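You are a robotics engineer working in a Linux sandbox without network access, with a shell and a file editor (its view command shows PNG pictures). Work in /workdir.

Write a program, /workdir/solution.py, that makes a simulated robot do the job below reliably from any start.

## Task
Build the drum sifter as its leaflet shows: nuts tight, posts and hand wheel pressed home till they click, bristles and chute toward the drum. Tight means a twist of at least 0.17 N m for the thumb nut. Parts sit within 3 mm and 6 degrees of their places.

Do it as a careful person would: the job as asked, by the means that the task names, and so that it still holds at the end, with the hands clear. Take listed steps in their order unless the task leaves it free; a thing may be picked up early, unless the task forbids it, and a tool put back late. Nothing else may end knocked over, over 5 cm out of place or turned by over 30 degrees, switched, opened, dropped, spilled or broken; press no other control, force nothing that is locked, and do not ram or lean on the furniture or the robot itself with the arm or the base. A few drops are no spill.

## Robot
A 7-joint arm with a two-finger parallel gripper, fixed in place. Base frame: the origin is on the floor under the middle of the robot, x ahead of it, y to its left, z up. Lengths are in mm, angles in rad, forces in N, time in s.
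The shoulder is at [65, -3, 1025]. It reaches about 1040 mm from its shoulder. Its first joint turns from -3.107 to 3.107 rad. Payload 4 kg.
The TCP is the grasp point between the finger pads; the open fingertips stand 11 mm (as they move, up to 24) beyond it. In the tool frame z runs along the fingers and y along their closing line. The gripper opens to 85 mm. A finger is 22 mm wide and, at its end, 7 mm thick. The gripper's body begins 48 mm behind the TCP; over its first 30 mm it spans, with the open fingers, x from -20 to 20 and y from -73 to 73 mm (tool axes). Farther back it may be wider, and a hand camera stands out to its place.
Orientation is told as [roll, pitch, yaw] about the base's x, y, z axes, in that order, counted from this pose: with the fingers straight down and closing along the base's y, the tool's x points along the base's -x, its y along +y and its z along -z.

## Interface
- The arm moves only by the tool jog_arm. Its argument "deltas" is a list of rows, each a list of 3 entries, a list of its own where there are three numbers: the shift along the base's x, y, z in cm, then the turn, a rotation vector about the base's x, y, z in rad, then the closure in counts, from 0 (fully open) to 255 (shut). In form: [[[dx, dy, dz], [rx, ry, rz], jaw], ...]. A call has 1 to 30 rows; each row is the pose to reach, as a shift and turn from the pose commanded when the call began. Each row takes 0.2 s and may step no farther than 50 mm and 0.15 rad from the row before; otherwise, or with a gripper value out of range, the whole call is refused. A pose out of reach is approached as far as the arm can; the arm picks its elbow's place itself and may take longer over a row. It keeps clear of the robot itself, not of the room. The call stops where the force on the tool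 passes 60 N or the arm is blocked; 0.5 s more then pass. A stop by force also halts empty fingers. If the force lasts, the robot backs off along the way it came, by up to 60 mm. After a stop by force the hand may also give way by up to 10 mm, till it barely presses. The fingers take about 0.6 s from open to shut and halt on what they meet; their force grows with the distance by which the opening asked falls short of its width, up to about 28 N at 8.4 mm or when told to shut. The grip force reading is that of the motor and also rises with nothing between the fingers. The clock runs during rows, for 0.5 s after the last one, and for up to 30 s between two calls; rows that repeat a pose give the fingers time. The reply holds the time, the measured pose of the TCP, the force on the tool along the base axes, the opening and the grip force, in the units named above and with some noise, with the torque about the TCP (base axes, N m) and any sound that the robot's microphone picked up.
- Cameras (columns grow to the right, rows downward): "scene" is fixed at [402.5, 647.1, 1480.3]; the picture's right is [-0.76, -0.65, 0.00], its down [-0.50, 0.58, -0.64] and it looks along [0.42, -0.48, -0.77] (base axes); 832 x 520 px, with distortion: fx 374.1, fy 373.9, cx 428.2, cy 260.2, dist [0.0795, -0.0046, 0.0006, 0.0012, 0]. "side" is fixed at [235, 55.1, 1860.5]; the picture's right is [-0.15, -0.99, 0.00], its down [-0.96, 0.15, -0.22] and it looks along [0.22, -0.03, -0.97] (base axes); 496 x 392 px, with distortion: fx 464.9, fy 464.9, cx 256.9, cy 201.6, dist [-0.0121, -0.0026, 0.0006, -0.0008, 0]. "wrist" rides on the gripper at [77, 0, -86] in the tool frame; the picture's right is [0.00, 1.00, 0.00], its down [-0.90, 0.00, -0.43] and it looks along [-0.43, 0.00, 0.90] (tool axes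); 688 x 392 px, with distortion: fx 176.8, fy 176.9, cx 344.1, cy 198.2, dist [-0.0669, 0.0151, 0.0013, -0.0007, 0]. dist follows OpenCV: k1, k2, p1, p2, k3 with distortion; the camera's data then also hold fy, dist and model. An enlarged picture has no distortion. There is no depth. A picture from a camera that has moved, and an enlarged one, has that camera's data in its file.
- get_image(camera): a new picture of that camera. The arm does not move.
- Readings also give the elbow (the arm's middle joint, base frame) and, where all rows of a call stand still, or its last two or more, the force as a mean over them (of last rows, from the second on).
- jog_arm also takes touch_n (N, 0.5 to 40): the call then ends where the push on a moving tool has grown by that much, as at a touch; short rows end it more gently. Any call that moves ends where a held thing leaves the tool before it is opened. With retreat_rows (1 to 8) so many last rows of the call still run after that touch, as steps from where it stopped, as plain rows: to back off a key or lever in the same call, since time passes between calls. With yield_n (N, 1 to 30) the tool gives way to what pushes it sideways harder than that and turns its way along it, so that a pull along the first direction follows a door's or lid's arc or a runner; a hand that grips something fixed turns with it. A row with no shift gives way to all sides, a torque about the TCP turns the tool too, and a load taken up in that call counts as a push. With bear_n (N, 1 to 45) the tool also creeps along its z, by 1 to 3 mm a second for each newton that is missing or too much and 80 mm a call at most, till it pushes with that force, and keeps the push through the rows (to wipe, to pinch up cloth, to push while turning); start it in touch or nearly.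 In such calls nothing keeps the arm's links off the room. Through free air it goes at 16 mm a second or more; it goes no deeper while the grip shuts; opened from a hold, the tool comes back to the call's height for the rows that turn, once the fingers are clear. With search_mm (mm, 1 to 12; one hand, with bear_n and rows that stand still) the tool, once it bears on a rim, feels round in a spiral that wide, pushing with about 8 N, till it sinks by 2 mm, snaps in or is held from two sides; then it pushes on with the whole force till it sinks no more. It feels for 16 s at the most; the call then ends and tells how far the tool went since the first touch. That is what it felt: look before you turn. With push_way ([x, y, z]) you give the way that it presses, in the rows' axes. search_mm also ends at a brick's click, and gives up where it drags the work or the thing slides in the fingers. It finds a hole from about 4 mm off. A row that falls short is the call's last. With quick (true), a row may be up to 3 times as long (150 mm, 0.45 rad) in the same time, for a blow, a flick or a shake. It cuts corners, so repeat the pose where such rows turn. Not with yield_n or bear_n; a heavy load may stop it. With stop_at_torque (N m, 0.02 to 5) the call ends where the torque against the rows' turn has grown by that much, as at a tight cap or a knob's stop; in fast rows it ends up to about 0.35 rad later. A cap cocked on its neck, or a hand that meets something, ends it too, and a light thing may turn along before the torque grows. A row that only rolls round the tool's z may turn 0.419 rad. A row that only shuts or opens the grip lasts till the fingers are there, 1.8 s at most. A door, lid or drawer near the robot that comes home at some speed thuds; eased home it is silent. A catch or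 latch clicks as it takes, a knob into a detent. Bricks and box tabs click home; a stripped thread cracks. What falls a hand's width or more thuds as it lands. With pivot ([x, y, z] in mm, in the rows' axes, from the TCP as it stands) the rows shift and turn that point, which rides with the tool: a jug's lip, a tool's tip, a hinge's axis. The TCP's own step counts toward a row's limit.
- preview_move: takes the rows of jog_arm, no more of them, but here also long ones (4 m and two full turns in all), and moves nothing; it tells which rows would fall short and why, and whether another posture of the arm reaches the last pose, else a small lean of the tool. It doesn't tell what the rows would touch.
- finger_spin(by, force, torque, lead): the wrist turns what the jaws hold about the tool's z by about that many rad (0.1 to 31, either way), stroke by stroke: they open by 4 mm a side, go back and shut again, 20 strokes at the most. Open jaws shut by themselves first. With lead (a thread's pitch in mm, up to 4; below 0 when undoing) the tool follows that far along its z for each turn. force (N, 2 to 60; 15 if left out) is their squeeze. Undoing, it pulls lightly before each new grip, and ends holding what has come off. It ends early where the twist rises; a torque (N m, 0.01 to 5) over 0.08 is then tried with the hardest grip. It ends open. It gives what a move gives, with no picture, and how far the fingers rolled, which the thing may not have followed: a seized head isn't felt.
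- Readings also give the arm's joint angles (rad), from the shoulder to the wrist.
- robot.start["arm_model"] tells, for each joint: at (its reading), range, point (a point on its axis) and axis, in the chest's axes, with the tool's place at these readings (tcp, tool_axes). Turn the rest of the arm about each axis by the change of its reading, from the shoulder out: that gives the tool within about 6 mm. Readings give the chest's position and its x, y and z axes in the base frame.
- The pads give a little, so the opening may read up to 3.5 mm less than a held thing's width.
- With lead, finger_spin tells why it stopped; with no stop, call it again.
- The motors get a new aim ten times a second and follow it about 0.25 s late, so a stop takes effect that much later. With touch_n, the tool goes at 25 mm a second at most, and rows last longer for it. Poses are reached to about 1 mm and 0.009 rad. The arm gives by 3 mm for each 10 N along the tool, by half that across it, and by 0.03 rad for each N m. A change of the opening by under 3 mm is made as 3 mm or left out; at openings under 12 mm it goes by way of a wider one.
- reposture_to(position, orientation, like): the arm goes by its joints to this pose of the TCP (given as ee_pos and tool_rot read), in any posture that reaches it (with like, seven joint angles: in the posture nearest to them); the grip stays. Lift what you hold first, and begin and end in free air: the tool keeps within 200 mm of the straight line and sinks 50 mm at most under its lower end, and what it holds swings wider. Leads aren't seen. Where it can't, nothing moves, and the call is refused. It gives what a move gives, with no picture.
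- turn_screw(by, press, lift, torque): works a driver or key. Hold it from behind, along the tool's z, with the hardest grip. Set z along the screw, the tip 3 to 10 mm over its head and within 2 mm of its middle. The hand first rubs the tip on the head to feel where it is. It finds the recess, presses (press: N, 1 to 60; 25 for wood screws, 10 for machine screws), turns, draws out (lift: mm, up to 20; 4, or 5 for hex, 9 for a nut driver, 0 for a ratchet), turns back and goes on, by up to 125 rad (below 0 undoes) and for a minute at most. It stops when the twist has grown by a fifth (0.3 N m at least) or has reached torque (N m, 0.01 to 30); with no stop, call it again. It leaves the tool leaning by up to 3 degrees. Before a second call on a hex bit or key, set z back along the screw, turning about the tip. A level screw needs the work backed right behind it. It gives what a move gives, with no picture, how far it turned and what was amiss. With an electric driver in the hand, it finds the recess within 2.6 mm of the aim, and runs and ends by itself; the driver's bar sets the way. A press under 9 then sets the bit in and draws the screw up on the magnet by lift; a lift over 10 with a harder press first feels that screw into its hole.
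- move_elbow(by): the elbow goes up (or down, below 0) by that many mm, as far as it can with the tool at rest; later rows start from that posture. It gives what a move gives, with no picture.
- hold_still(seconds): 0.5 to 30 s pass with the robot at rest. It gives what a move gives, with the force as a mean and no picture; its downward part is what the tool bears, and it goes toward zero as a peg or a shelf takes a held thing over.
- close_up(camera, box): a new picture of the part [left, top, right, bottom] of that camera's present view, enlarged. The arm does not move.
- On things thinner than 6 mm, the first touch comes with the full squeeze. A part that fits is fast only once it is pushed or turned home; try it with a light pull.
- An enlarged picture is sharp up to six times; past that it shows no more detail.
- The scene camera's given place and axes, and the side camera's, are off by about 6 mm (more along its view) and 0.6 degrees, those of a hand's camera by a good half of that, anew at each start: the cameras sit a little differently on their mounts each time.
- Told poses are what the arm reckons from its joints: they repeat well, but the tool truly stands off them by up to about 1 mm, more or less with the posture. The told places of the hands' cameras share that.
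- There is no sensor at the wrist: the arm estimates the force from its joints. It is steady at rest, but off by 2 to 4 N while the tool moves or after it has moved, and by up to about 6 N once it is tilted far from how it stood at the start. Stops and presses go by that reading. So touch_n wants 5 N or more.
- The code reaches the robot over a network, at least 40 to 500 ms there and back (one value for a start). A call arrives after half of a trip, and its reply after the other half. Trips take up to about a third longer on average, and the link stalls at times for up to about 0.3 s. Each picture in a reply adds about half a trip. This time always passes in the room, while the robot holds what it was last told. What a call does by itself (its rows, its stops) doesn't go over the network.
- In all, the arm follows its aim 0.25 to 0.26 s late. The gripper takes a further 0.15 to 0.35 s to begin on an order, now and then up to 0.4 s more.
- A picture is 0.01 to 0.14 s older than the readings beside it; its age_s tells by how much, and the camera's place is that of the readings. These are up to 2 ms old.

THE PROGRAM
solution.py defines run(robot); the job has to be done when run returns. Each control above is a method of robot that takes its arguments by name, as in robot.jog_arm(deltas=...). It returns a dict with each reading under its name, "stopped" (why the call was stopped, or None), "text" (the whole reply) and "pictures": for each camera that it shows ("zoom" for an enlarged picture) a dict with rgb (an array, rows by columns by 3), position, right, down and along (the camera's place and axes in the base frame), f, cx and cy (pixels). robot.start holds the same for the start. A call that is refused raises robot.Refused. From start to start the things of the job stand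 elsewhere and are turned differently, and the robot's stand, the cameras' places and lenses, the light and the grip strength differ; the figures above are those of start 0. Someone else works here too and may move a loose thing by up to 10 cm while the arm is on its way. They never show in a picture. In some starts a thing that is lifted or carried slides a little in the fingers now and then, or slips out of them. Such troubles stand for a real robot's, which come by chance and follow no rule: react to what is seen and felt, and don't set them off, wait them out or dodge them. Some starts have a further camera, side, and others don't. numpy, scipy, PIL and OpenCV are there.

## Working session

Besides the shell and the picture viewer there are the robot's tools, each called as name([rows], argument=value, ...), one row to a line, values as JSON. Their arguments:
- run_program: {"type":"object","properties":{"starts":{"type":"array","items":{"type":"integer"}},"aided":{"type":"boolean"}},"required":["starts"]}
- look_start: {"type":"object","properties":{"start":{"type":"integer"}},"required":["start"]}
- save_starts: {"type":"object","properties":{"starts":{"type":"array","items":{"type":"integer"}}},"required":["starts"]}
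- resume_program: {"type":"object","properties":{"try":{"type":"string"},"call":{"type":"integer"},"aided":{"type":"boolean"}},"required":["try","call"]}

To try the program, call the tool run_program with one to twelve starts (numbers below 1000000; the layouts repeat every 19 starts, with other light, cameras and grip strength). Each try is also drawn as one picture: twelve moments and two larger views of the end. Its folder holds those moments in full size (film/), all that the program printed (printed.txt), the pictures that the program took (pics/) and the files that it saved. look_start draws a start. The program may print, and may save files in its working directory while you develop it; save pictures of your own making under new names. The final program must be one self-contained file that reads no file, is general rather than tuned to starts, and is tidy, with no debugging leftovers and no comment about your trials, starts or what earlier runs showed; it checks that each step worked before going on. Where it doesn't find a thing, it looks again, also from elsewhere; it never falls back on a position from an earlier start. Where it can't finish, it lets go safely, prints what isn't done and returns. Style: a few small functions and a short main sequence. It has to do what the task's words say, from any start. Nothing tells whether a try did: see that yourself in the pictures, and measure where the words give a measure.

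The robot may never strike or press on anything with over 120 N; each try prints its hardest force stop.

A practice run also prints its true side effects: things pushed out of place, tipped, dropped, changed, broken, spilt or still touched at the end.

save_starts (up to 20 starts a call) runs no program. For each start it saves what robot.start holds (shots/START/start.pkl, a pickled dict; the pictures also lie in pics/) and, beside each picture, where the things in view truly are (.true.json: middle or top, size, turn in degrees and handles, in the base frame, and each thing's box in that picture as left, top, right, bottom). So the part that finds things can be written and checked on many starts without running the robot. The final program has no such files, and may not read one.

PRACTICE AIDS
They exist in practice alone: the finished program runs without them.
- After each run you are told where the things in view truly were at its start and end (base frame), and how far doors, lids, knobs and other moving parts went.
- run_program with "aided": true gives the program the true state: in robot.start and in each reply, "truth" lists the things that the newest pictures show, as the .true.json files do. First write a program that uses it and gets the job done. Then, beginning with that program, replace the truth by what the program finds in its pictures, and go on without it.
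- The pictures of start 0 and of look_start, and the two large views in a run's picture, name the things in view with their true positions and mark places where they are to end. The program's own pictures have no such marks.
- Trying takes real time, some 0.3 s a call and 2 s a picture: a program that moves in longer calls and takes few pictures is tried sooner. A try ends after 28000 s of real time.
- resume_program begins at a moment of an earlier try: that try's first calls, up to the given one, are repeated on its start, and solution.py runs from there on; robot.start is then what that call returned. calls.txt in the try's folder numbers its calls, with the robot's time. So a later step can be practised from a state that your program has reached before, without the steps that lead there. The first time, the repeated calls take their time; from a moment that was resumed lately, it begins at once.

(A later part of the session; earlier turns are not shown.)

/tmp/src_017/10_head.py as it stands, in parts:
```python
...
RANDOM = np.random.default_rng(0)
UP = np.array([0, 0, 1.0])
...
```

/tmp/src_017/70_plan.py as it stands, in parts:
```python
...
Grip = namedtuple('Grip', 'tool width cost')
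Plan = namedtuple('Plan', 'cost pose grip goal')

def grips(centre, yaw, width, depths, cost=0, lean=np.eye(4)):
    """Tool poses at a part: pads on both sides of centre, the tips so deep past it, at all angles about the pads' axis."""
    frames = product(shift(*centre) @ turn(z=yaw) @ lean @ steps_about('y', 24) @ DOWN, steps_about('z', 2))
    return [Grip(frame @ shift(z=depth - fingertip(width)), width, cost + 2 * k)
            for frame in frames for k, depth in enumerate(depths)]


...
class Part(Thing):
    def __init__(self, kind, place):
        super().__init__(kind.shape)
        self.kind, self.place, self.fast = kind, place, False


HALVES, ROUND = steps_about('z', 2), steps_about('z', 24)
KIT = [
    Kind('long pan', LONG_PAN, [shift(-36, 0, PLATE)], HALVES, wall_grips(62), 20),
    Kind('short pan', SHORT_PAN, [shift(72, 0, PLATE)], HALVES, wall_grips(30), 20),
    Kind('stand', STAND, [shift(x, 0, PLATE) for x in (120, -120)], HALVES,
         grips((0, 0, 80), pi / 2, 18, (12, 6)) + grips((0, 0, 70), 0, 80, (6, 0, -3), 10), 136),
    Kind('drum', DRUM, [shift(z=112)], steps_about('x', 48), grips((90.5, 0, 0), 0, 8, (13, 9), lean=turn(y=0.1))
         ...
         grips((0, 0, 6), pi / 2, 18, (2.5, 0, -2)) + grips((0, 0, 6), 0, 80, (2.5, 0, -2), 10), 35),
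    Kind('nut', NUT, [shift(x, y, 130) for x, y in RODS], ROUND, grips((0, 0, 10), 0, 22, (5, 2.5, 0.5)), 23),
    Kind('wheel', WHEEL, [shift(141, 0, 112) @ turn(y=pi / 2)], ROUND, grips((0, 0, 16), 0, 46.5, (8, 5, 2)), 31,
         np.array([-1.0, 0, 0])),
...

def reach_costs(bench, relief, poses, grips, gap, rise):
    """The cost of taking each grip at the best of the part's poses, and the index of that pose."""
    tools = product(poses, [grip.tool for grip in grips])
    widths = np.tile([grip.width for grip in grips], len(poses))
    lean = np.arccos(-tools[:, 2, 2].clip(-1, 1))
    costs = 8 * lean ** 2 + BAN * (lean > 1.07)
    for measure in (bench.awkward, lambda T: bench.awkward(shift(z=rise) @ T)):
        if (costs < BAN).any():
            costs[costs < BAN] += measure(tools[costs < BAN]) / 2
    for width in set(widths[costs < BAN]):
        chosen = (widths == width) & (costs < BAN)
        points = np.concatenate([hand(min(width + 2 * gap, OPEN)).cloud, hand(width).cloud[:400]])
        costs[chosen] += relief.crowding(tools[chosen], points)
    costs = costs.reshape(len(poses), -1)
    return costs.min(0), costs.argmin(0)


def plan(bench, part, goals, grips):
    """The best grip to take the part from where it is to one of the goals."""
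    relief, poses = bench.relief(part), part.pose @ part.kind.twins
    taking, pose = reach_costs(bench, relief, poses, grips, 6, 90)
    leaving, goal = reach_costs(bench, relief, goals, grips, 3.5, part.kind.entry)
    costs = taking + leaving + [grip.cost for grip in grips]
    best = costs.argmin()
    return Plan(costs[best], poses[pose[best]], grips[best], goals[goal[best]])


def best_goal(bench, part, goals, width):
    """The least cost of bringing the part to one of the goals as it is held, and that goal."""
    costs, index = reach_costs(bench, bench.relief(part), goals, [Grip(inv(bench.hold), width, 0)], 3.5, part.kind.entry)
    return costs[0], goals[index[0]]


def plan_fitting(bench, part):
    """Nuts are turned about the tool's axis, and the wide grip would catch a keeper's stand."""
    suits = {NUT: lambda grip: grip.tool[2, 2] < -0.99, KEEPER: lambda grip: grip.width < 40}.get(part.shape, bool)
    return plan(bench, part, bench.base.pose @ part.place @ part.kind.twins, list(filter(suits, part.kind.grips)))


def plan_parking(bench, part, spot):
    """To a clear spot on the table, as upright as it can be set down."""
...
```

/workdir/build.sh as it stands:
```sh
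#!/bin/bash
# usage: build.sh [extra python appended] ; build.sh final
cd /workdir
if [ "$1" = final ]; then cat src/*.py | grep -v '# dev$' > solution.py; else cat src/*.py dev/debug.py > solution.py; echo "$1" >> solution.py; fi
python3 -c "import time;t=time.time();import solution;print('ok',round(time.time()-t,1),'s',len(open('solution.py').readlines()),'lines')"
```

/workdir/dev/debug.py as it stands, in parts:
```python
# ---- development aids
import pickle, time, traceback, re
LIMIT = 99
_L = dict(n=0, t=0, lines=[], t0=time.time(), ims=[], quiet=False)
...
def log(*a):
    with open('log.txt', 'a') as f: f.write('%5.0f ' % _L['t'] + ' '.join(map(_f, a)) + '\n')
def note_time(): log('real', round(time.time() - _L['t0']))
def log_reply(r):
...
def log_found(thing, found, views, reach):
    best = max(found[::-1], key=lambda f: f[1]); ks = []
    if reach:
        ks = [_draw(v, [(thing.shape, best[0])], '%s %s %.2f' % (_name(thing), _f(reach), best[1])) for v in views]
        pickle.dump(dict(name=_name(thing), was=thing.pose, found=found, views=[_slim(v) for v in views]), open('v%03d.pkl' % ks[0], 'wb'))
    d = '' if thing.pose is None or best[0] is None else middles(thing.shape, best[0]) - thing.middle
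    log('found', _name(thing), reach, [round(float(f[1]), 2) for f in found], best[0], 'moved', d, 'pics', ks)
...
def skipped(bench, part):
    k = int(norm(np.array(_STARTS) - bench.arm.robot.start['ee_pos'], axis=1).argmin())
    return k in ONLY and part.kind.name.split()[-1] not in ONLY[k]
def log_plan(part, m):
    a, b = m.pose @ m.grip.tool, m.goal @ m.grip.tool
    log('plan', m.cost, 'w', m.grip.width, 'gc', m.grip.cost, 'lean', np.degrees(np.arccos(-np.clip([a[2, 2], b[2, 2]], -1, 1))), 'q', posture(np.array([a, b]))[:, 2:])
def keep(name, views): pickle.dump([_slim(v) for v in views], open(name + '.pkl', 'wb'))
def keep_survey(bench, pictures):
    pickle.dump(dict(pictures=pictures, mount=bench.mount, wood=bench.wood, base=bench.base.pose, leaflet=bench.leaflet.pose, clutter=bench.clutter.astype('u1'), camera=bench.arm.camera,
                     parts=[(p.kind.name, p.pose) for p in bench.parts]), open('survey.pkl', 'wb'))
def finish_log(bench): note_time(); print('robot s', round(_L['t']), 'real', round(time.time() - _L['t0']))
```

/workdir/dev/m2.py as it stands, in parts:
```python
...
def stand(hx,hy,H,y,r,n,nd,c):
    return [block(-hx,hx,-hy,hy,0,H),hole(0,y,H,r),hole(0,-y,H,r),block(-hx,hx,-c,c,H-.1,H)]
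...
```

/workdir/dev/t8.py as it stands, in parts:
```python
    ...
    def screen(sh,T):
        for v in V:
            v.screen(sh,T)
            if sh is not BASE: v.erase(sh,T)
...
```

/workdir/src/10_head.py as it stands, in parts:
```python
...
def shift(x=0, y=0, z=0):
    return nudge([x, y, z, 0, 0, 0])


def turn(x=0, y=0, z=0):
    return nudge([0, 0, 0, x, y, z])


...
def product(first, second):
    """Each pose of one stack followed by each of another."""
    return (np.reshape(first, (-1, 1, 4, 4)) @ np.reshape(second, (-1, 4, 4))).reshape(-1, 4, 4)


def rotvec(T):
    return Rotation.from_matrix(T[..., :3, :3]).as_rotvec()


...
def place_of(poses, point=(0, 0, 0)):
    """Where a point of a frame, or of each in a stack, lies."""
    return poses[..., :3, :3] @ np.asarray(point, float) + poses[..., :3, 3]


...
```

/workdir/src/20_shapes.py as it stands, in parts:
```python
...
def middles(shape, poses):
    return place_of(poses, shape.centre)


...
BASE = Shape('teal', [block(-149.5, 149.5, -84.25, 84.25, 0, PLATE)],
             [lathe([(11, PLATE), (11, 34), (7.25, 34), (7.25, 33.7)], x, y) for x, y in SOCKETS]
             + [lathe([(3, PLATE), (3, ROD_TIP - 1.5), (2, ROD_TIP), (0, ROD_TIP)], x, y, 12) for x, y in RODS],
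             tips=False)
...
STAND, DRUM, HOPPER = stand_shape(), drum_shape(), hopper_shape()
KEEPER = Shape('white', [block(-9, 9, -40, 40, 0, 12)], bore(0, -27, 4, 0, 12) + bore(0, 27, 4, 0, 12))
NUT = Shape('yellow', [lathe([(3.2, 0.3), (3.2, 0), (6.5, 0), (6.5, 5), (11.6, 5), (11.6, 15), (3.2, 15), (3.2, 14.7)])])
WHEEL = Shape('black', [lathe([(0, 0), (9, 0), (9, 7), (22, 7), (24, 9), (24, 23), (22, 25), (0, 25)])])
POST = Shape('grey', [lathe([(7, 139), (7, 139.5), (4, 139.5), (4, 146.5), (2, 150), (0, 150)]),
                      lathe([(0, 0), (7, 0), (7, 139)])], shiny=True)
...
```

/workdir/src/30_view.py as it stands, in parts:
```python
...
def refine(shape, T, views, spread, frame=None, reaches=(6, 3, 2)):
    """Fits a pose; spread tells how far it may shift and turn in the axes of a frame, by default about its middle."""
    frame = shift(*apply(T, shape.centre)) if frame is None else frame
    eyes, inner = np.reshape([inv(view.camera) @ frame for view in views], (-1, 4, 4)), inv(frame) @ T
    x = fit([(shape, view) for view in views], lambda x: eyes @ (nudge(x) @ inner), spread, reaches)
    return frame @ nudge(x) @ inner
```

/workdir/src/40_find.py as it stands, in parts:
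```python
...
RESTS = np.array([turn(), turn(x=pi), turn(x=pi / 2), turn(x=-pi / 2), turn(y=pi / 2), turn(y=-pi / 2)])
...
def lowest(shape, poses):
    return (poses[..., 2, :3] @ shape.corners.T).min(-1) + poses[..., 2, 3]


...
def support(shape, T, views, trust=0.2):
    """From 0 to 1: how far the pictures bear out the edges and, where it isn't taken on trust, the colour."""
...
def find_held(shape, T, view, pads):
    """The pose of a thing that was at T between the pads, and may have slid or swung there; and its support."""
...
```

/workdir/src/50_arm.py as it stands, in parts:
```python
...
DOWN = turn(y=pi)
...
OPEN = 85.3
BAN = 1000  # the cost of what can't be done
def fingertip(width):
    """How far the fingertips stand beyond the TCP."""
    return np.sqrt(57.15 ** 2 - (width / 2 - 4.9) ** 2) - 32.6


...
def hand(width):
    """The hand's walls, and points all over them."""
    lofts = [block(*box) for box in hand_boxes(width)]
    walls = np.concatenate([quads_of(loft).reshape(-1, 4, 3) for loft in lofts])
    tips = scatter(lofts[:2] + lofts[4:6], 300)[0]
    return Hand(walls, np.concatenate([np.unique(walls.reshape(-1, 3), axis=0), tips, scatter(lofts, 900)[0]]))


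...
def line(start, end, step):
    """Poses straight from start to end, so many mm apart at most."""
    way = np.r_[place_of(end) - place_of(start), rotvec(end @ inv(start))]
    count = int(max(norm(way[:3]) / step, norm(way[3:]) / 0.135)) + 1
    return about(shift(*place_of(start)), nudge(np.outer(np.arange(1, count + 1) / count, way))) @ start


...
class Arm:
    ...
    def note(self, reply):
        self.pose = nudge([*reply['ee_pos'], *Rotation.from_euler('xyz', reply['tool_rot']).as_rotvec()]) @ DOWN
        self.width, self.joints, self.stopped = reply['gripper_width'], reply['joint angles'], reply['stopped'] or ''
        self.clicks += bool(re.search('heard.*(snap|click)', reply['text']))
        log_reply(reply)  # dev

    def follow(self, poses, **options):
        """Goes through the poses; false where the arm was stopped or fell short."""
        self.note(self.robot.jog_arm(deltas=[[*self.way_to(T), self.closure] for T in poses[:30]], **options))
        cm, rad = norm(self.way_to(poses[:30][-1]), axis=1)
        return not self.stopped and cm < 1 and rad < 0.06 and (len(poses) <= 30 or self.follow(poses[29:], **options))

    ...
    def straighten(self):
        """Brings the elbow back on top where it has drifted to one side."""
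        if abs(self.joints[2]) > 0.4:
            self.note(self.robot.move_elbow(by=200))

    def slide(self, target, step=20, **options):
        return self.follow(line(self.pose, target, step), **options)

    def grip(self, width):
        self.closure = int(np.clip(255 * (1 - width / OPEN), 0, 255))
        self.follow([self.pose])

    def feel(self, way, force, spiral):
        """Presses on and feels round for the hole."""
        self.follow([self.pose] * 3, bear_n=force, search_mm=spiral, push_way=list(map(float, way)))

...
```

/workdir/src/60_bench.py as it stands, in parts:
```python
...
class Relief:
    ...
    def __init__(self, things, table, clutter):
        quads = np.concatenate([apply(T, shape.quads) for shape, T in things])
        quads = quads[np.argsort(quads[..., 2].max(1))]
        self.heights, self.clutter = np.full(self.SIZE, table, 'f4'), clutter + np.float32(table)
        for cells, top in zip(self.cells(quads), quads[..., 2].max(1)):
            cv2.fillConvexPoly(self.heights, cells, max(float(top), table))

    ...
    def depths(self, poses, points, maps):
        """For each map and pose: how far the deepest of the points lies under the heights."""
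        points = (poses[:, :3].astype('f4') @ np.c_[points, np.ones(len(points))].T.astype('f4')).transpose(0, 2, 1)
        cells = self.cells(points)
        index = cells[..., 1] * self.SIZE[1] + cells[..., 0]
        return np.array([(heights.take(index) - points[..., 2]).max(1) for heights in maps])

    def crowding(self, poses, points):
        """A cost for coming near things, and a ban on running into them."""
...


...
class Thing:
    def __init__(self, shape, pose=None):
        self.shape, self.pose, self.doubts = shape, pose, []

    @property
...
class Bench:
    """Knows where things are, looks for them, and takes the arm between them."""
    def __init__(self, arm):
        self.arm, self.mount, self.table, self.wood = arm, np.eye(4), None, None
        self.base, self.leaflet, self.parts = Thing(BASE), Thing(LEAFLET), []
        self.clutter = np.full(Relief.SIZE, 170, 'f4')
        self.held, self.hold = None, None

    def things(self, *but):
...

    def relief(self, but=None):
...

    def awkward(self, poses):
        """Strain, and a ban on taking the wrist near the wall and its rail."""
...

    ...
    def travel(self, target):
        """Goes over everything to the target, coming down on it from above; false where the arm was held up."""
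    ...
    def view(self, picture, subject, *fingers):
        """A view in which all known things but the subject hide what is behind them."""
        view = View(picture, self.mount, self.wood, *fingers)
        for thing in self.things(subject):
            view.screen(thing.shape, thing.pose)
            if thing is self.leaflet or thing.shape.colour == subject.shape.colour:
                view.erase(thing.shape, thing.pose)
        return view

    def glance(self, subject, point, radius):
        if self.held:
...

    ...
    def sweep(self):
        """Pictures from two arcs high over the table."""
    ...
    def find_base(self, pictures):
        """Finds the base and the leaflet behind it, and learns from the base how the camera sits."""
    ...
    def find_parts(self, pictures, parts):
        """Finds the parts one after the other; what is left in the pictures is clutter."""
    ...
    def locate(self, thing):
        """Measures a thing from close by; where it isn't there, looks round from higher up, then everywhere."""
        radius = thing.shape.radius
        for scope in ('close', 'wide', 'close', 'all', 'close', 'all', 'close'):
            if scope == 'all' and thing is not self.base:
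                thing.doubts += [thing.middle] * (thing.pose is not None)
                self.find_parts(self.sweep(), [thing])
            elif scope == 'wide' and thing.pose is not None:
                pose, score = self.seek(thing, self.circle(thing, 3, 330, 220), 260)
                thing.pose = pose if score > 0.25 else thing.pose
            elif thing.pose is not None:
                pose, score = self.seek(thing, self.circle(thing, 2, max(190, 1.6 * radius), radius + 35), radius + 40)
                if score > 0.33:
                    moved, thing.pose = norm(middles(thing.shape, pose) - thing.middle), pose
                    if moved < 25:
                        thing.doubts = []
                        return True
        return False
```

```bash
cd /workdir && python3 - <<'E'
def sub(f, a, b):
    s=open(f).read(); assert s.count(a)==1,(f,a,s.count(a)); open(f,'w').write(s.replace(a,b))
f='src/60_bench.py'
sub(f,'''        points = (poses[:, :3].astype('f4')''','''        if len(poses) > 500:
            return np.hstack([self.depths(half, points, maps) for half in np.array_split(poses, 2)])
        points = (poses[:, :3].astype('f4')''')
sub(f,'''    def __init__(self, shape, pose=None):
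        self.shape, self.pose, self.doubts = shape, pose, []
''','''    def __init__(self, shape):
        self.shape, self.pose, self.doubts, self.mounted = shape, None, [], False
''')
sub(f,'''        for scope in ('close', 'wide', 'close', 'all', 'close', 'all', 'close'):
            if scope == 'all' and thing is not self.base:
''','''        for scope in ('close', 'wide', 'close') + ('all', 'close') * 2 * (thing is not self.base):
            if scope == 'all':
''')
sub(f,'''        for thing in self.things(subject):
            view.screen(thing.shape, thing.pose)
            if''','''        for thing in self.things(subject):
            if not (thing.mounted and subject.doubts and subject is self.base):
                view.screen(thing.shape, thing.pose)
            if''')
open(f,'a').write('''
    def track_base(self, point):
        """Follows the base, and all that is on it. Returns its pose as it looks from here, or None if it has gone."""
        base, view = self.base, self.glance(self.base, point, 200)
        seen = refine(BASE, base.pose, [view], [2, 2, 0.8, 0.002, 0.002, 0.008], base.pose, (10, 6, 3, 2))
        log_found(base, [(seen, support(BASE, seen, [view]))], [view], 'track')  # dev
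        if support(BASE, seen, [view]) < 0.17:
            base.doubts, seen = [-UP], None
            self.locate(base)
        else:
            base.pose = shift(*place_of(seen)[:2], self.table) @ turn(z=np.arctan2(seen[1, 0], seen[0, 0]))
        for part in self.parts:
            part.pose = base.pose @ part.place if part.mounted else part.pose
        return seen
''')
f='src/70_plan.py'
s=open(f).read()
s=s[:s.index('def reach_costs')]+'''def reach_costs(bench, relief, poses, grips, gap, rise):
    """The cost of each grip at each of the part's poses."""
    tools = product(poses, [grip.tool for grip in grips])
    widths = np.tile([grip.width for grip in grips], len(poses))
    lean = np.arccos(-tools[:, 2, 2].clip(-1, 1))
    costs = 8 * lean ** 2 + BAN * (lean > 1.07)
    for lift in (0, rise):
        if (costs < BAN).any():
            costs[costs < BAN] += bench.awkward(shift(z=lift) @ tools[costs < BAN]) / 2
    for width in set(widths[costs < BAN]):
        chosen = (widths == width) & (costs < BAN)
        points = np.concatenate([hand(min(width + 2 * gap, OPEN)).cloud, hand(width).cloud[:400]])
        costs[chosen] += relief.crowding(tools[chosen], points)
    return costs.reshape(len(poses), -1)


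def places(bench, part):
    """The poses in which the part is in its place, and no cost for any of them."""
    return bench.base.pose @ part.place @ part.kind.twins, 0


def parking(bench, part):
    """Poses at rest on the clear spot, and costs that favour the upright and the uncrowded."""
    rests = RESTS.copy()
    rests[:, :3, 3] = np.c_[-middles(part.shape, RESTS)[:, :2], bench.table - lowest(part.shape, RESTS)]
    poses = shift(*bench.spot[:2]) @ product(ROUND, rests)
    upright = (poses[:, 2, :3] @ part.kind.twins[:, :3, 2].T).max(1)
    return poses, (35 * (1 - upright) + bench.relief(part).crowding(shift(z=5) @ poses, part.shape.cloud[::4]))[:, None]


def plan(bench, part, aim, grips, whim):
    """The best grip to take the part from where it is to one of the aim's poses; a whim varies the choice."""
    relief, poses, (goals, extra) = bench.relief(part), part.pose @ part.kind.twins, aim(bench, part)
    taking = reach_costs(bench, relief, poses, grips, 6, 90)
    taking += whim * RANDOM.random(taking.shape)
    leaving = reach_costs(bench, relief, goals, grips, 3.5, part.kind.entry) + extra
    costs = taking.min(0) + leaving.min(0) + [grip.cost for grip in grips]
    best = costs.argmin()
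    log_plan(part, costs[best], grips[best], poses[taking[:, best].argmin()], goals[leaving[:, best].argmin()])  # dev
    return Plan(costs[best], poses[taking[:, best].argmin()], grips[best], aim)


def best_goal(bench, aim):
    """Of the aim's poses, the best one for the part as it is held; None if there is no room for the hand."""
    part = bench.held
    goals, extra = aim(bench, part)
    costs = reach_costs(bench, bench.relief(part), goals, [Grip(inv(bench.hold), bench.span, 0)], 3.5, part.kind.entry) + extra
    log('goal', costs.min())  # dev
    return goals[costs.argmin()] if costs.min() < BAN else None


def fitting_grips(part):
    """Nuts are turned about the tool's axis, and the wide grip would catch a keeper's stand."""
    suits = {NUT: lambda grip: grip.tool[2, 2] < -0.99, KEEPER: lambda grip: grip.width < 40}.get(part.shape, bool)
    return list(filter(suits, part.kind.grips))
'''
s=s.replace("'cost pose grip goal'","'cost pose grip aim'").replace('22, (5, 2.5, 0.5))','23, (5, 2.5, 0.5))').replace('46.5, (8, 5, 2)','48, (8, 5, 2)')
s=s.replace('''        self.kind, self.place, self.fast = kind, place, False''','''        self.kind, self.place = kind, place''')
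open(f,'w').write(s)
sub('src/60_bench.py','''        self.held, self.hold = None, None
''','''        self.spot = None  # a clear place on the table
        self.held, self.hold, self.span = None, None, 0  # the part in the hand, its pose there and its width
''')
f='dev/debug.py'
sub(f,'''def log_plan(part, m):
    a, b = m.pose @ m.grip.tool, m.goal @ m.grip.tool
    log('plan', m.cost, 'w', m.grip.width, 'gc', m.grip.cost,''','''def log_plan(part, cost, grip, pose, goal):
    a, b = pose @ grip.tool, goal @ grip.tool
    log('plan', cost, 'w', grip.width, 'gc', grip.cost,''')
sub(f,"d = '' if thing.pose is None","d = '' if thing.pose is None")
sub(f,"def note_time(): log('real', round(time.time() - _L['t0']))","def note_time(): log('real', round(time.time() - _L['t0']), 'cpu', round(time.process_time()), 'MB', resource.getrusage(0).ru_maxrss // 1024)")
sub(f,"import pickle, time, traceback, re","import pickle, time, traceback, re, resource")
E
cat > src/80_job.py <<'E'


# ---------------------------------------------------------------- handling a part

def holding(bench):
    return abs(bench.arm.width - bench.span + 1) < 4 and bench.arm.width > 1.5 and 'left' not in bench.arm.stopped


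def pick(bench, part, move):
    """Checks from right above that the part is still there, and grips it."""
    arm, shape, bench.span = bench.arm, part.shape, move.grip.width
    arm.grip(bench.span + 12)
    if not bench.travel(shift(z=60) @ move.pose @ move.grip.tool @ shift(z=-25)):
        return False
    view = bench.glance(part, part.middle, shape.radius + 35)
    pose = refine(shape, move.pose, [view], [1.5, 1.5, 1, 0, 0, 1 / shape.radius], reaches=(10, 6, 3, 2))
    log_found(part, [(pose, support(shape, pose, [view], 0.6))], [view], 'hover')  # dev
    if support(shape, pose, [view], 0.6) < 0.28:
        return False
    part.pose, tool = pose, pose @ move.grip.tool
    if arm.slide(tool @ shift(z=-25), 15, touch_n=10) and arm.slide(tool, 5, touch_n=8):
        arm.grip(0)
        if holding(bench):
            bench.held, bench.hold = part, shift(y=-place_of(inv(arm.pose) @ tool)[1]) @ inv(arm.pose) @ pose
            return True
    release(bench, 12)
    return False


def release(bench, gap=7):
    """Opens a little and backs off. A part that has slipped out is reckoned to lie below."""
    arm, part = bench.arm, bench.held
    if part:
        part.pose, bench.held = arm.pose @ bench.hold, None
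        if not holding(bench):
            part.pose = shift(z=bench.table - lowest(part.shape, part.pose)) @ part.pose
            log('LOST', part.kind.name, part.pose)  # dev
    arm.grip(bench.span + gap)
    arm.follow([*line(arm.pose, arm.pose @ shift(z=-30), 10), shift(z=20) @ arm.pose @ shift(z=-30)])


def measure_hold(bench):
    part, tool = bench.held, bench.arm.pose
    view = bench.glance(part, middles(part.shape, tool @ bench.hold), part.shape.radius + 25)
    pose, score = find_held(part.shape, part.pose, view, tool @ shift(z=fingertip(bench.span) - 8))
    if score > 0.2:
        bench.hold = inv(tool) @ pose


def align(bench):
    """Brings the held part before its place, by pictures of both. Returns the tool's target, if it gets there."""
    arm, part, off = bench.arm, bench.held, np.inf
    back = shift(*-bench.base.pose[:3, :3] @ part.kind.way * part.kind.entry)
    for attempt in range(5):
        if off > 2:
            goal = best_goal(bench, places)
            if goal is None or not bench.travel(shift(z=15) @ back @ goal @ inv(bench.hold)):
                return None
            place, target = inv(bench.base.pose) @ goal, goal @ inv(bench.hold)
        if not holding(bench):
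            return None
        base = bench.track_base((place_of(arm.pose) + middles(part.shape, target @ bench.hold)) / 2)
        if base is None:
            off = np.inf
            continue
        measure_hold(bench)
        change = inv(target) @ base @ place @ inv(bench.hold)
        target, off = target @ change, max(norm(place_of(change)) / 2.5, norm(rotvec(change)) / 0.04)
        log('change', change)  # dev
        if off <= 2:
            arm.slide(back @ target, 8)
            if attempt and off < 1:
                return target
    return target if off <= 2 else None


def advance(arm, target, way, force, step=2.5):
    """Goes on along the way till it touches; tells how far short of the target it is."""
    arm.slide(shift(*way * 4) @ target, step, touch_n=force)
    log('short', (place_of(target) - place_of(arm.pose)) @ way)  # dev
    return (place_of(target) - place_of(arm.pose)) @ way


def lay(bench, target, way, slack=2.5):
    """Brings the part to within a slack of the target; where it catches, feels for the way on."""
    arm = bench.arm
    for spiral in (2.5, 4, 0):
        if advance(arm, target, way, 6, 2) < slack:
            return True
        if spiral and holding(bench):
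            arm.feel(way, 8, spiral)
            target = shift(*way * ((place_of(target) - place_of(arm.pose)) @ way)) @ arm.pose
    return False


def click(bench, target, way):
    """Presses the part home, ever harder, till it clicks."""
    arm, clicks = bench.arm, bench.arm.clicks
    if not lay(bench, target, way, 7):
        return False
    for _ in range(7):
        if arm.clicks == clicks:
            arm.slide(shift(*way * 1.5) @ arm.pose, 0.8)
    bench.held.mounted = arm.clicks > clicks
    return True


def screw(bench, target, way):
    """Sets the nut on its thread and spins it tight."""
    arm, nut = bench.arm, bench.held
    if not lay(bench, target, way, 9):
        return False
    station = [*place_of(arm.pose)[:2], (bench.base.pose @ nut.place)[2, 3] + 6 + fingertip(bench.span)]
    bench.held, nut.pose = None, bench.base.pose @ nut.place
    for _ in range(7):
        arm.note(arm.robot.finger_spin(by=21, force=20, torque=0.25, lead=1))
        nut.mounted = 'twist' in arm.stopped
        if nut.mounted:
            break
        arm.grip(bench.span + 10)
        arm.straighten()
        arm.slide(shift(*station - place_of(arm.pose)) @ arm.pose, 3, touch_n=6)
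    return True


FASTENED = {NUT: screw, WHEEL: click, POST: click}


def fit_in(bench, short):
    """Puts the held part in its place; short is how far it has to go if it is part of the way in already."""
    arm, part = bench.arm, bench.held
    way = bench.base.pose[:3, :3] @ part.kind.way
    for attempt in range(3):
        target = align(bench) if attempt or short is None else shift(*way * short) @ arm.pose
        if target is None or part.shape is NUT and bench.hold[2, 2] > -0.99:
            return False
        if FASTENED.get(part.shape, lay)(bench, target, way):
            return True
        arm.slide(shift(*-way * part.kind.entry) @ target, 5, touch_n=8)
    return False


def park(bench):
    """Sets the held part down on the clear spot."""
    for _ in range(2):
        goal = best_goal(bench, parking) if holding(bench) else None
        if goal is None or not bench.travel(shift(z=30) @ goal @ inv(bench.hold)):
            continue
        target = goal @ inv(bench.hold)
        measure_hold(bench)
        if norm(rotvec(target @ bench.hold @ inv(goal))) < 0.15:
            break
    if goal is not None and holding(bench):
        bench.arm.slide(shift(z=20) @ goal @ inv(bench.hold), 8)
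        advance(bench.arm, shift(z=-3) @ goal @ inv(bench.hold), -UP, 5, 1.5)
    elif holding(bench):
        bench.travel(shift(*bench.spot[:2], bench.table + 200) @ DOWN)
        bench.arm.slide(shift(z=-200) @ bench.arm.pose, 4, touch_n=6)


# ---------------------------------------------------------------- the job

def offset(bench, part):
    """How far the part is from its place: across its way in, short along it, and by angle."""
    poses = inv(bench.base.pose) @ part.pose @ part.kind.twins
    axis = {NUT: 2, POST: 2, WHEEL: 2, DRUM: 0}.get(part.shape)
    angles = norm(rotvec(inv(part.place) @ poses), axis=1) if axis is None else np.arccos(
        (poses[:, :3, axis] @ part.place[:3, axis]).clip(-1, 1))
    error = middles(part.shape, part.place) - middles(part.shape, poses[angles.argmin()])
    short = error @ part.kind.way
    return norm(error - short * part.kind.way), short, angles.min()


def install(bench, part):
    """Brings one part to its place, by way of the clear spot where no one grip will do."""
    for attempt in range(10):
        if not bench.locate(part):
            return False
        across, short, angle = offset(bench, part)
        log('offset', part.kind.name, across, short, angle)  # dev
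        part.mounted = np.hypot(across, short) < 3 and angle < 0.1 and part.shape not in FASTENED
        if part.mounted:
            return True
        started = across < 4 and short < part.kind.entry and angle < 0.2
        move = plan(bench, part, places, fitting_grips(part), attempt)
        if move.cost > BAN and not started:
            move = plan(bench, part, parking, part.kind.grips, attempt)
        if move.cost > BAN or not pick(bench, part, move):
            continue
        if not started:
            bench.arm.slide(shift(z=35) @ bench.arm.pose, 8)
        if move.aim is parking or not fit_in(bench, short if started else None):
            park(bench)
        release(bench)
        if part.mounted:
            part.pose = bench.base.pose @ part.place
            return True
        if offset(bench, part)[0] < 10:
            bench.track_base(part.middle)
    return False


def survey(bench):
    """Finds the base and the parts, the largest first."""
    for _ in range(3):
        pictures = bench.sweep()
        if bench.find_base(pictures):
            bench.parts = [Part(kind, place) for kind in KIT for place in kind.places]
            bench.find_parts(pictures, sorted(bench.parts, key=lambda part: -part.shape.radius * (part.shape is not POST)))
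            keep_survey(bench, pictures)  # dev
            return True
    return False


def run(robot):
    bench = Bench(Arm(robot))
    if not survey(bench):
        print('Not done: the base was not found.')
        return
    bench.spot = bench.parts[0].middle
    if LIMIT == 0: return finish_log(bench)  # dev
    for part in bench.parts:
        if skipped(bench, part): continue  # dev
        log('==== PART', part.kind.name, part.place); note_time()  # dev
        if not install(bench, part):
            print(f'Not done: the {part.kind.name} and all after it.')
            break
    bench.arm.slide(shift(z=1050 - bench.arm.pose[2, 3]) @ bench.arm.pose, 40)
    finish_log(bench)  # dev
E
./build.sh '' && cat dev/t8.py
```

```text
ok 1.7 s 1316 lines
from lib import *
cal=pickle.load(open('cal.pkl','rb'))
ORDER=[('mesh drum',1),('drum stand',2),('feed hopper',1),('long catch pan',1),('short catch pan',1),('drum brush',1),('axle keeper',2),('hand wheel',1),('metal post',4),('thumb nut',4)]
for s in map(int,sys.argv[1:]):
    m,B=cal[s]; V=survey_of(s,m); t=time.time(); z=B[2,3]+2
    def screen(sh,T):
        for v in V:
            v.screen(sh,T)
            if sh is not BASE: v.erase(sh,T)
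    screen(BASE,B)
    L,sc=find(LEAFLET,V,[z],lambda T:(norm(T[:,:3,3]-B[:3,3],axis=1)<400)&(T[:,:3,1]@B[:3,1]>.95)); screen(LEAFLET,L)
    line='%d L%.2f %s'%(s,sc,(inv(B)@L)[:2,3].round()); TR=truth_of(s); res=[('BASE',B),('LEAFLET',L)]; k=0
    P=[t for t in TR if t['name']=='metal post']; a,b=sorted([np.array(t['centre']) for t in P],key=lambda c:-c[1]); TR+=[dict(name='metal post',centre=b+(b-a)*k) for k in (1,2)]
    for n,c in ORDER:
        sh=NAMES[n]; got=[]; line+=' |'+n.split()[-1][:4]
        def ok(T):
            c=middles(sh,T); p=apply(inv(B),c); r=(abs(p[:,0])<650)&(abs(p[:,1])<350)
            for g in got: r&=norm(c-g,axis=1)>20
            return r
        for k in range(c):
            T,sc=find(sh,V,[z,z+9],ok)
            if T is None: line+=' none'; continue
            e=min(norm(middles(sh,T)-t['centre']) for t in TR if t['name']==n); got.append(middles(sh,T))
            line+=' %d'%(sc*100)+('' if e<12 else '!%d'%e); screen(sh,T); res.append((n,T))
            if e>=12:
                vs=sorted([v for v in V if v.bares(sh,T[None])[0] or v.shows(middles(sh,inv(v.camera)@T))],key=lambda v:-support(sh,T,[v]))
                for j,v in enumerate(vs[:1]): cv2.imwrite(f'/tmp/bad_{s}_{n[-4:]}{k}_{j}.png',label(crop(v,sh,T,(240,200),3,60),f'{s} {n} {sc:.2f} z{lowest(sh,T):.0f}'))
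    print(line,' t',round(time.time()-t),flush=True)
    pickle.dump(res,open(f'/tmp/found{s}.pkl','wb'))
```

```bash
cd /workdir && python3 - <<'E'
def sub(f, a, b):
    s=open(f).read(); assert s.count(a)==1,(f,a,s.count(a)); open(f,'w').write(s.replace(a,b))
sub('src/80_job.py','''        if move.aim is parking or not fit_in(bench, short if started else None):
''','''        if holding(bench) and (move.aim is parking or not fit_in(bench, short if started else None)):
''')
E
cd dev && (OMP_NUM_THREADS=1 /usr/bin/time -f %MkB python3 t8.py 13 4 7 > /tmp/o1 2>&1 & OMP_NUM_THREADS=1 python3 t8.py 1 9 16 > /tmp/o2 2>&1; wait; cat /tmp/o1 /tmp/o2)
```

```text
bash: line 137: /usr/bin/time: No such file or directory
1 L0.68 [ 10. 135.] |drum 49!24 |stan 52 59 |hopp 67 |pan 59 |pan 63 |brus 55 |keep 58 39!27 |whee 55 |post 67 38 31 24 |nut 73 69 62 58  t 62
9 L0.71 [ -0. 117.] |drum 55 |stan 60 68 |hopp 65 |pan 60 |pan 64 |brus 65 |keep 70 58 |whee 63 |post 64 50 47 39 |nut 73 71 70 70  t 63
16 L0.67 [-68. 151.] |drum 53 |stan 57 54 |hopp 66 |pan 62 |pan 62 |brus 55 |keep 57 67 |whee 62 |post 64 60 58 53 |nut 69 68 68 59  t 54
```

```bash
cd /workdir && ./build.sh "ONLY={13:'post brush hopper',7:'pan post brush hopper',1:'pan post brush hopper',14:'post brush hopper', 9:'post brush hopper'}"
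```

```text
ok 1.4 s 1316 lines
```

run_program(starts=[13,7,1,14])

```text
start 13: the program ran to its end; ended at 604 s after 369 calls; force stops 0; side effects: none; picture: runs/018_start13/film.png
truly, at the start (base frame, mm): long catch pan middle [341.0, 145.0, 755.0], turned 85.0 degrees; short catch pan middle [325.0, 28.0, 755.0], turned -89.0 degrees; drum stand middle [555.0, 405.0, 799.0], turned -90.0 degrees; axle keeper middle [675.0, 298.0, 746.0], turned 167.0 degrees; drum stand middle [555.0, 355.0, 799.0], turned -90.0 degrees; axle keeper middle [528.0, 453.0, 746.0], turned -80.0 degrees; mesh drum middle [324.0, -211.0, 802.0], turned 179.0 degrees; drum brush middle [502.0, -206.0, 758.0], turned -90.0 degrees; feed hopper middle [327.0, 349.0, 787.0], turned 16.0 degrees; thumb nut middle [665.0, 382.0, 747.0], turned 47.0 degrees; thumb nut middle [753.0, 396.0, 747.0], turned -80.0 degrees; thumb nut middle [494.0, 250.0, 756.0], turned 146.0 degrees; thumb nut middle [643.0, 99.0, 747.0], turned -88.0 degrees; hand wheel middle [753.0, -288.0, 752.0], turned -108.0 degrees; metal post middle [608.0, -155.0, 824.0], turned -90.0 degrees; metal post middle [608.0, -205.0, 824.0], turned -90.0 degrees
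truly, at the end (base frame, mm): long catch pan middle [341.0, 145.0, 755.0], turned 85.0 degrees; short catch pan middle [325.0, 28.0, 755.0], turned -89.0 degrees; drum stand middle [555.0, 405.0, 799.0], turned -90.0 degrees; axle keeper middle [675.0, 298.0, 746.0], turned 167.0 degrees; drum stand middle [555.0, 355.0, 799.0], turned -90.0 degrees; axle keeper middle [528.0, 453.0, 746.0], turned -80.0 degrees; mesh drum middle [324.0, -211.0, 802.0], turned 179.0 degrees; drum brush middle [579.0, 46.0, 905.0], turned -90.0 degrees; feed hopper middle [327.0, 349.0, 787.0], turned 16.0 degrees; thumb nut middle [665.0, 382.0, 747.0], turned 47.0 degrees; thumb nut middle [753.0, 396.0, 747.0], turned -80.0 degrees; thumb nut middle [494.0, 250.0, 756.0], turned 146.0 degrees; thumb nut middle [643.0, 99.0, 747.0], turned -88.0 degrees; hand wheel middle [753.0, -288.0, 752.0], turned -108.0 degrees; metal post middle [593.0, 105.0, 833.0], turned 31.0 degrees; metal post middle [585.0, 165.0, 833.0], turned -55.0 degrees
Not done: the brush and all after it.
robot s 604 real 555

start 7: the program ran to its end; ended at 787 s after 494 calls; force stops 0; side effects: none; picture: runs/018_start7/film.png
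truly, at the start (base frame, mm): long catch pan middle [364.0, 189.0, 755.0], turned -86.0 degrees; short catch pan middle [317.0, 34.0, 755.0], turned 120.0 degrees; drum stand middle [555.0, 455.0, 799.0], turned -90.0 degrees; axle keeper middle [447.0, 396.0, 755.0], turned -85.0 degrees; drum stand middle [555.0, 405.0, 799.0], turned -90.0 degrees; axle keeper middle [409.0, 529.0, 746.0], turned -119.0 degrees; mesh drum middle [349.0, -195.0, 802.0], turned 178.0 degrees; drum brush middle [716.0, -340.0, 749.0], turned 169.0 degrees; feed hopper middle [302.0, 356.0, 762.0], turned 2.0 degrees; thumb nut middle [510.0, 297.0, 756.0], turned 170.0 degrees; thumb nut middle [698.0, 351.0, 747.0], turned 1.0 degrees; thumb nut middle [641.0, 334.0, 747.0], turned -133.0 degrees; thumb nut middle [644.0, 32.0, 747.0], turned 113.0 degrees; hand wheel middle [760.0, -195.0, 752.0], turned 165.0 degrees; metal post middle [608.0, -105.0, 824.0], turned -90.0 degrees; metal post middle [608.0, -155.0, 824.0], turned -90.0 degrees
truly, at the end (base frame, mm): long catch pan middle [526.0, 130.0, 773.0], turned -90.0 degrees; short catch pan middle [524.0, 25.0, 773.0], turned -90.0 degrees; drum stand middle [555.0, 455.0, 799.0], turned -90.0 degrees; axle keeper middle [447.0, 396.0, 755.0], turned -85.0 degrees; drum stand middle [555.0, 405.0, 799.0], turned -90.0 degrees; axle keeper middle [409.0, 529.0, 746.0], turned -119.0 degrees; mesh drum middle [349.0, -195.0, 802.0], turned 178.0 degrees; drum brush middle [579.0, 96.0, 905.0], turned -90.0 degrees; feed hopper middle [526.0, 202.0, 906.0], turned -90.0 degrees; thumb nut middle [510.0, 297.0, 756.0], turned 170.0 degrees; thumb nut middle [698.0, 351.0, 747.0], turned 1.0 degrees; thumb nut middle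 [641.0, 334.0, 747.0], turned -133.0 degrees; thumb nut middle [644.0, 32.0, 747.0], turned 113.0 degrees; hand wheel middle [760.0, -195.0, 752.0], turned 165.0 degrees; metal post middle [593.0, 35.0, 833.0], turned -43.0 degrees; metal post middle [585.0, 215.0, 833.0], turned 29.0 degrees
Not done: the hopper and all after it.
robot s 787 real 688

start 1: the program ran to its end; ended at 767 s after 455 calls; force stops 0; side effects: none; picture: runs/018_start1/film.png
truly, at the start (base frame, mm): long catch pan middle [360.0, 275.0, 755.0], turned -90.0 degrees; short catch pan middle [371.0, 136.0, 755.0], turned -178.0 degrees; drum stand middle [555.0, 555.0, 799.0], turned -90.0 degrees; axle keeper middle [643.0, 657.0, 746.0], turned -109.0 degrees; drum stand middle [555.0, 505.0, 799.0], turned -90.0 degrees; axle keeper middle [535.0, 647.0, 746.0], turned 139.0 degrees; mesh drum middle [356.0, -77.0, 802.0], turned 180.0 degrees; drum brush middle [457.0, -55.0, 756.0], turned 92.0 degrees; feed hopper middle [330.0, 437.0, 787.0], turned 8.0 degrees; thumb nut middle [396.0, 383.0, 750.0], turned 157.0 degrees; thumb nut middle [423.0, 457.0, 756.0], turned 36.0 degrees; thumb nut middle [737.0, 504.0, 747.0], turned -140.0 degrees; thumb nut middle [486.0, 442.0, 756.0], turned -122.0 degrees; hand wheel middle [715.0, -75.0, 752.0], turned 180.0 degrees; metal post middle [608.0, -5.0, 824.0], turned -90.0 degrees; metal post middle [608.0, -55.0, 824.0], turned -90.0 degrees
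truly, at the end (base frame, mm): long catch pan middle [525.0, 232.0, 773.0], turned -90.0 degrees; short catch pan middle [525.0, 124.0, 774.0], turned 90.0 degrees; drum stand middle [555.0, 555.0, 799.0], turned -90.0 degrees; axle keeper middle [643.0, 657.0, 746.0], turned -109.0 degrees; drum stand middle [555.0, 505.0, 799.0], turned -90.0 degrees; axle keeper middle [535.0, 647.0, 746.0], turned 139.0 degrees; mesh drum middle [356.0, -77.0, 802.0], turned 180.0 degrees; drum brush middle [455.0, -55.0, 756.0], turned 91.0 degrees; feed hopper middle [330.0, 437.0, 787.0], turned 8.0 degrees; thumb nut middle [396.0, 383.0, 750.0], turned 157.0 degrees; thumb nut middle [423.0, 457.0, 756.0], turned 36.0 degrees; thumb nut middle [737.0, 504.0, 747.0], turned -140.0 degrees; thumb nut middle [486.0, 442.0, 756.0], turned -122.0 degrees; hand wheel middle [715.0, -75.0, 752.0], turned 180.0 degrees; metal post middle [593.0, 135.0, 833.0], turned 180.0 degrees; metal post middle [465.0, 315.0, 833.0], turned 26.0 degrees
Not done: the brush and all after it.
robot s 767 real 683

start 14: the program ran to its end; ended at 836 s after 483 calls; force stops 0; side effects: none; picture: runs/018_start14/film.png
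truly, at the start (base frame, mm): long catch pan middle [402.0, 251.0, 755.0], turned 8.0 degrees; short catch pan middle [379.0, 135.0, 755.0], turned -103.0 degrees; drum stand middle [589.0, 521.0, 799.0], turned -87.0 degrees; axle keeper middle [532.0, 593.0, 746.0], turned 121.0 degrees; drum stand middle [592.0, 471.0, 799.0], turned -87.0 degrees; axle keeper middle [688.0, 365.0, 746.0], turned -176.0 degrees; mesh drum middle [383.0, -118.0, 802.0], turned -171.0 degrees; drum brush middle [556.0, -134.0, 758.0], turned -95.0 degrees; feed hopper middle [408.0, 567.0, 761.0], turned -168.0 degrees; thumb nut middle [532.0, 422.0, 756.0], turned -84.0 degrees; thumb nut middle [771.0, 423.0, 747.0], turned 100.0 degrees; thumb nut middle [695.0, 191.0, 747.0], turned 73.0 degrees; thumb nut middle [478.0, 423.0, 756.0], turned -22.0 degrees; hand wheel middle [528.0, -252.0, 761.0], turned 25.0 degrees; metal post middle [666.0, -93.0, 824.0], turned -95.0 degrees; metal post middle [662.0, -143.0, 824.0], turned -95.0 degrees
truly, at the end (base frame, mm): long catch pan middle [402.0, 251.0, 755.0], turned 8.0 degrees; short catch pan middle [379.0, 135.0, 755.0], turned -103.0 degrees; drum stand middle [589.0, 521.0, 799.0], turned -87.0 degrees; axle keeper middle [532.0, 593.0, 746.0], turned 121.0 degrees; drum stand middle [592.0, 471.0, 799.0], turned -87.0 degrees; axle keeper middle [688.0, 365.0, 746.0], turned -176.0 degrees; mesh drum middle [383.0, -118.0, 802.0], turned -171.0 degrees; drum brush middle [629.0, 145.0, 905.0], turned -90.0 degrees; feed hopper middle [576.0, 252.0, 907.0], turned -90.0 degrees; thumb nut middle [532.0, 422.0, 756.0], turned -84.0 degrees; thumb nut middle [771.0, 423.0, 747.0], turned 100.0 degrees; thumb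 nut middle [695.0, 191.0, 747.0], turned 73.0 degrees; thumb nut middle [478.0, 423.0, 756.0], turned -22.0 degrees; hand wheel middle [528.0, -252.0, 761.0], turned 25.0 degrees; metal post middle [643.0, 205.0, 833.0], turned 39.0 degrees; metal post middle [515.0, 265.0, 833.0], turned 2.0 degrees
robot s 835 real 716
```

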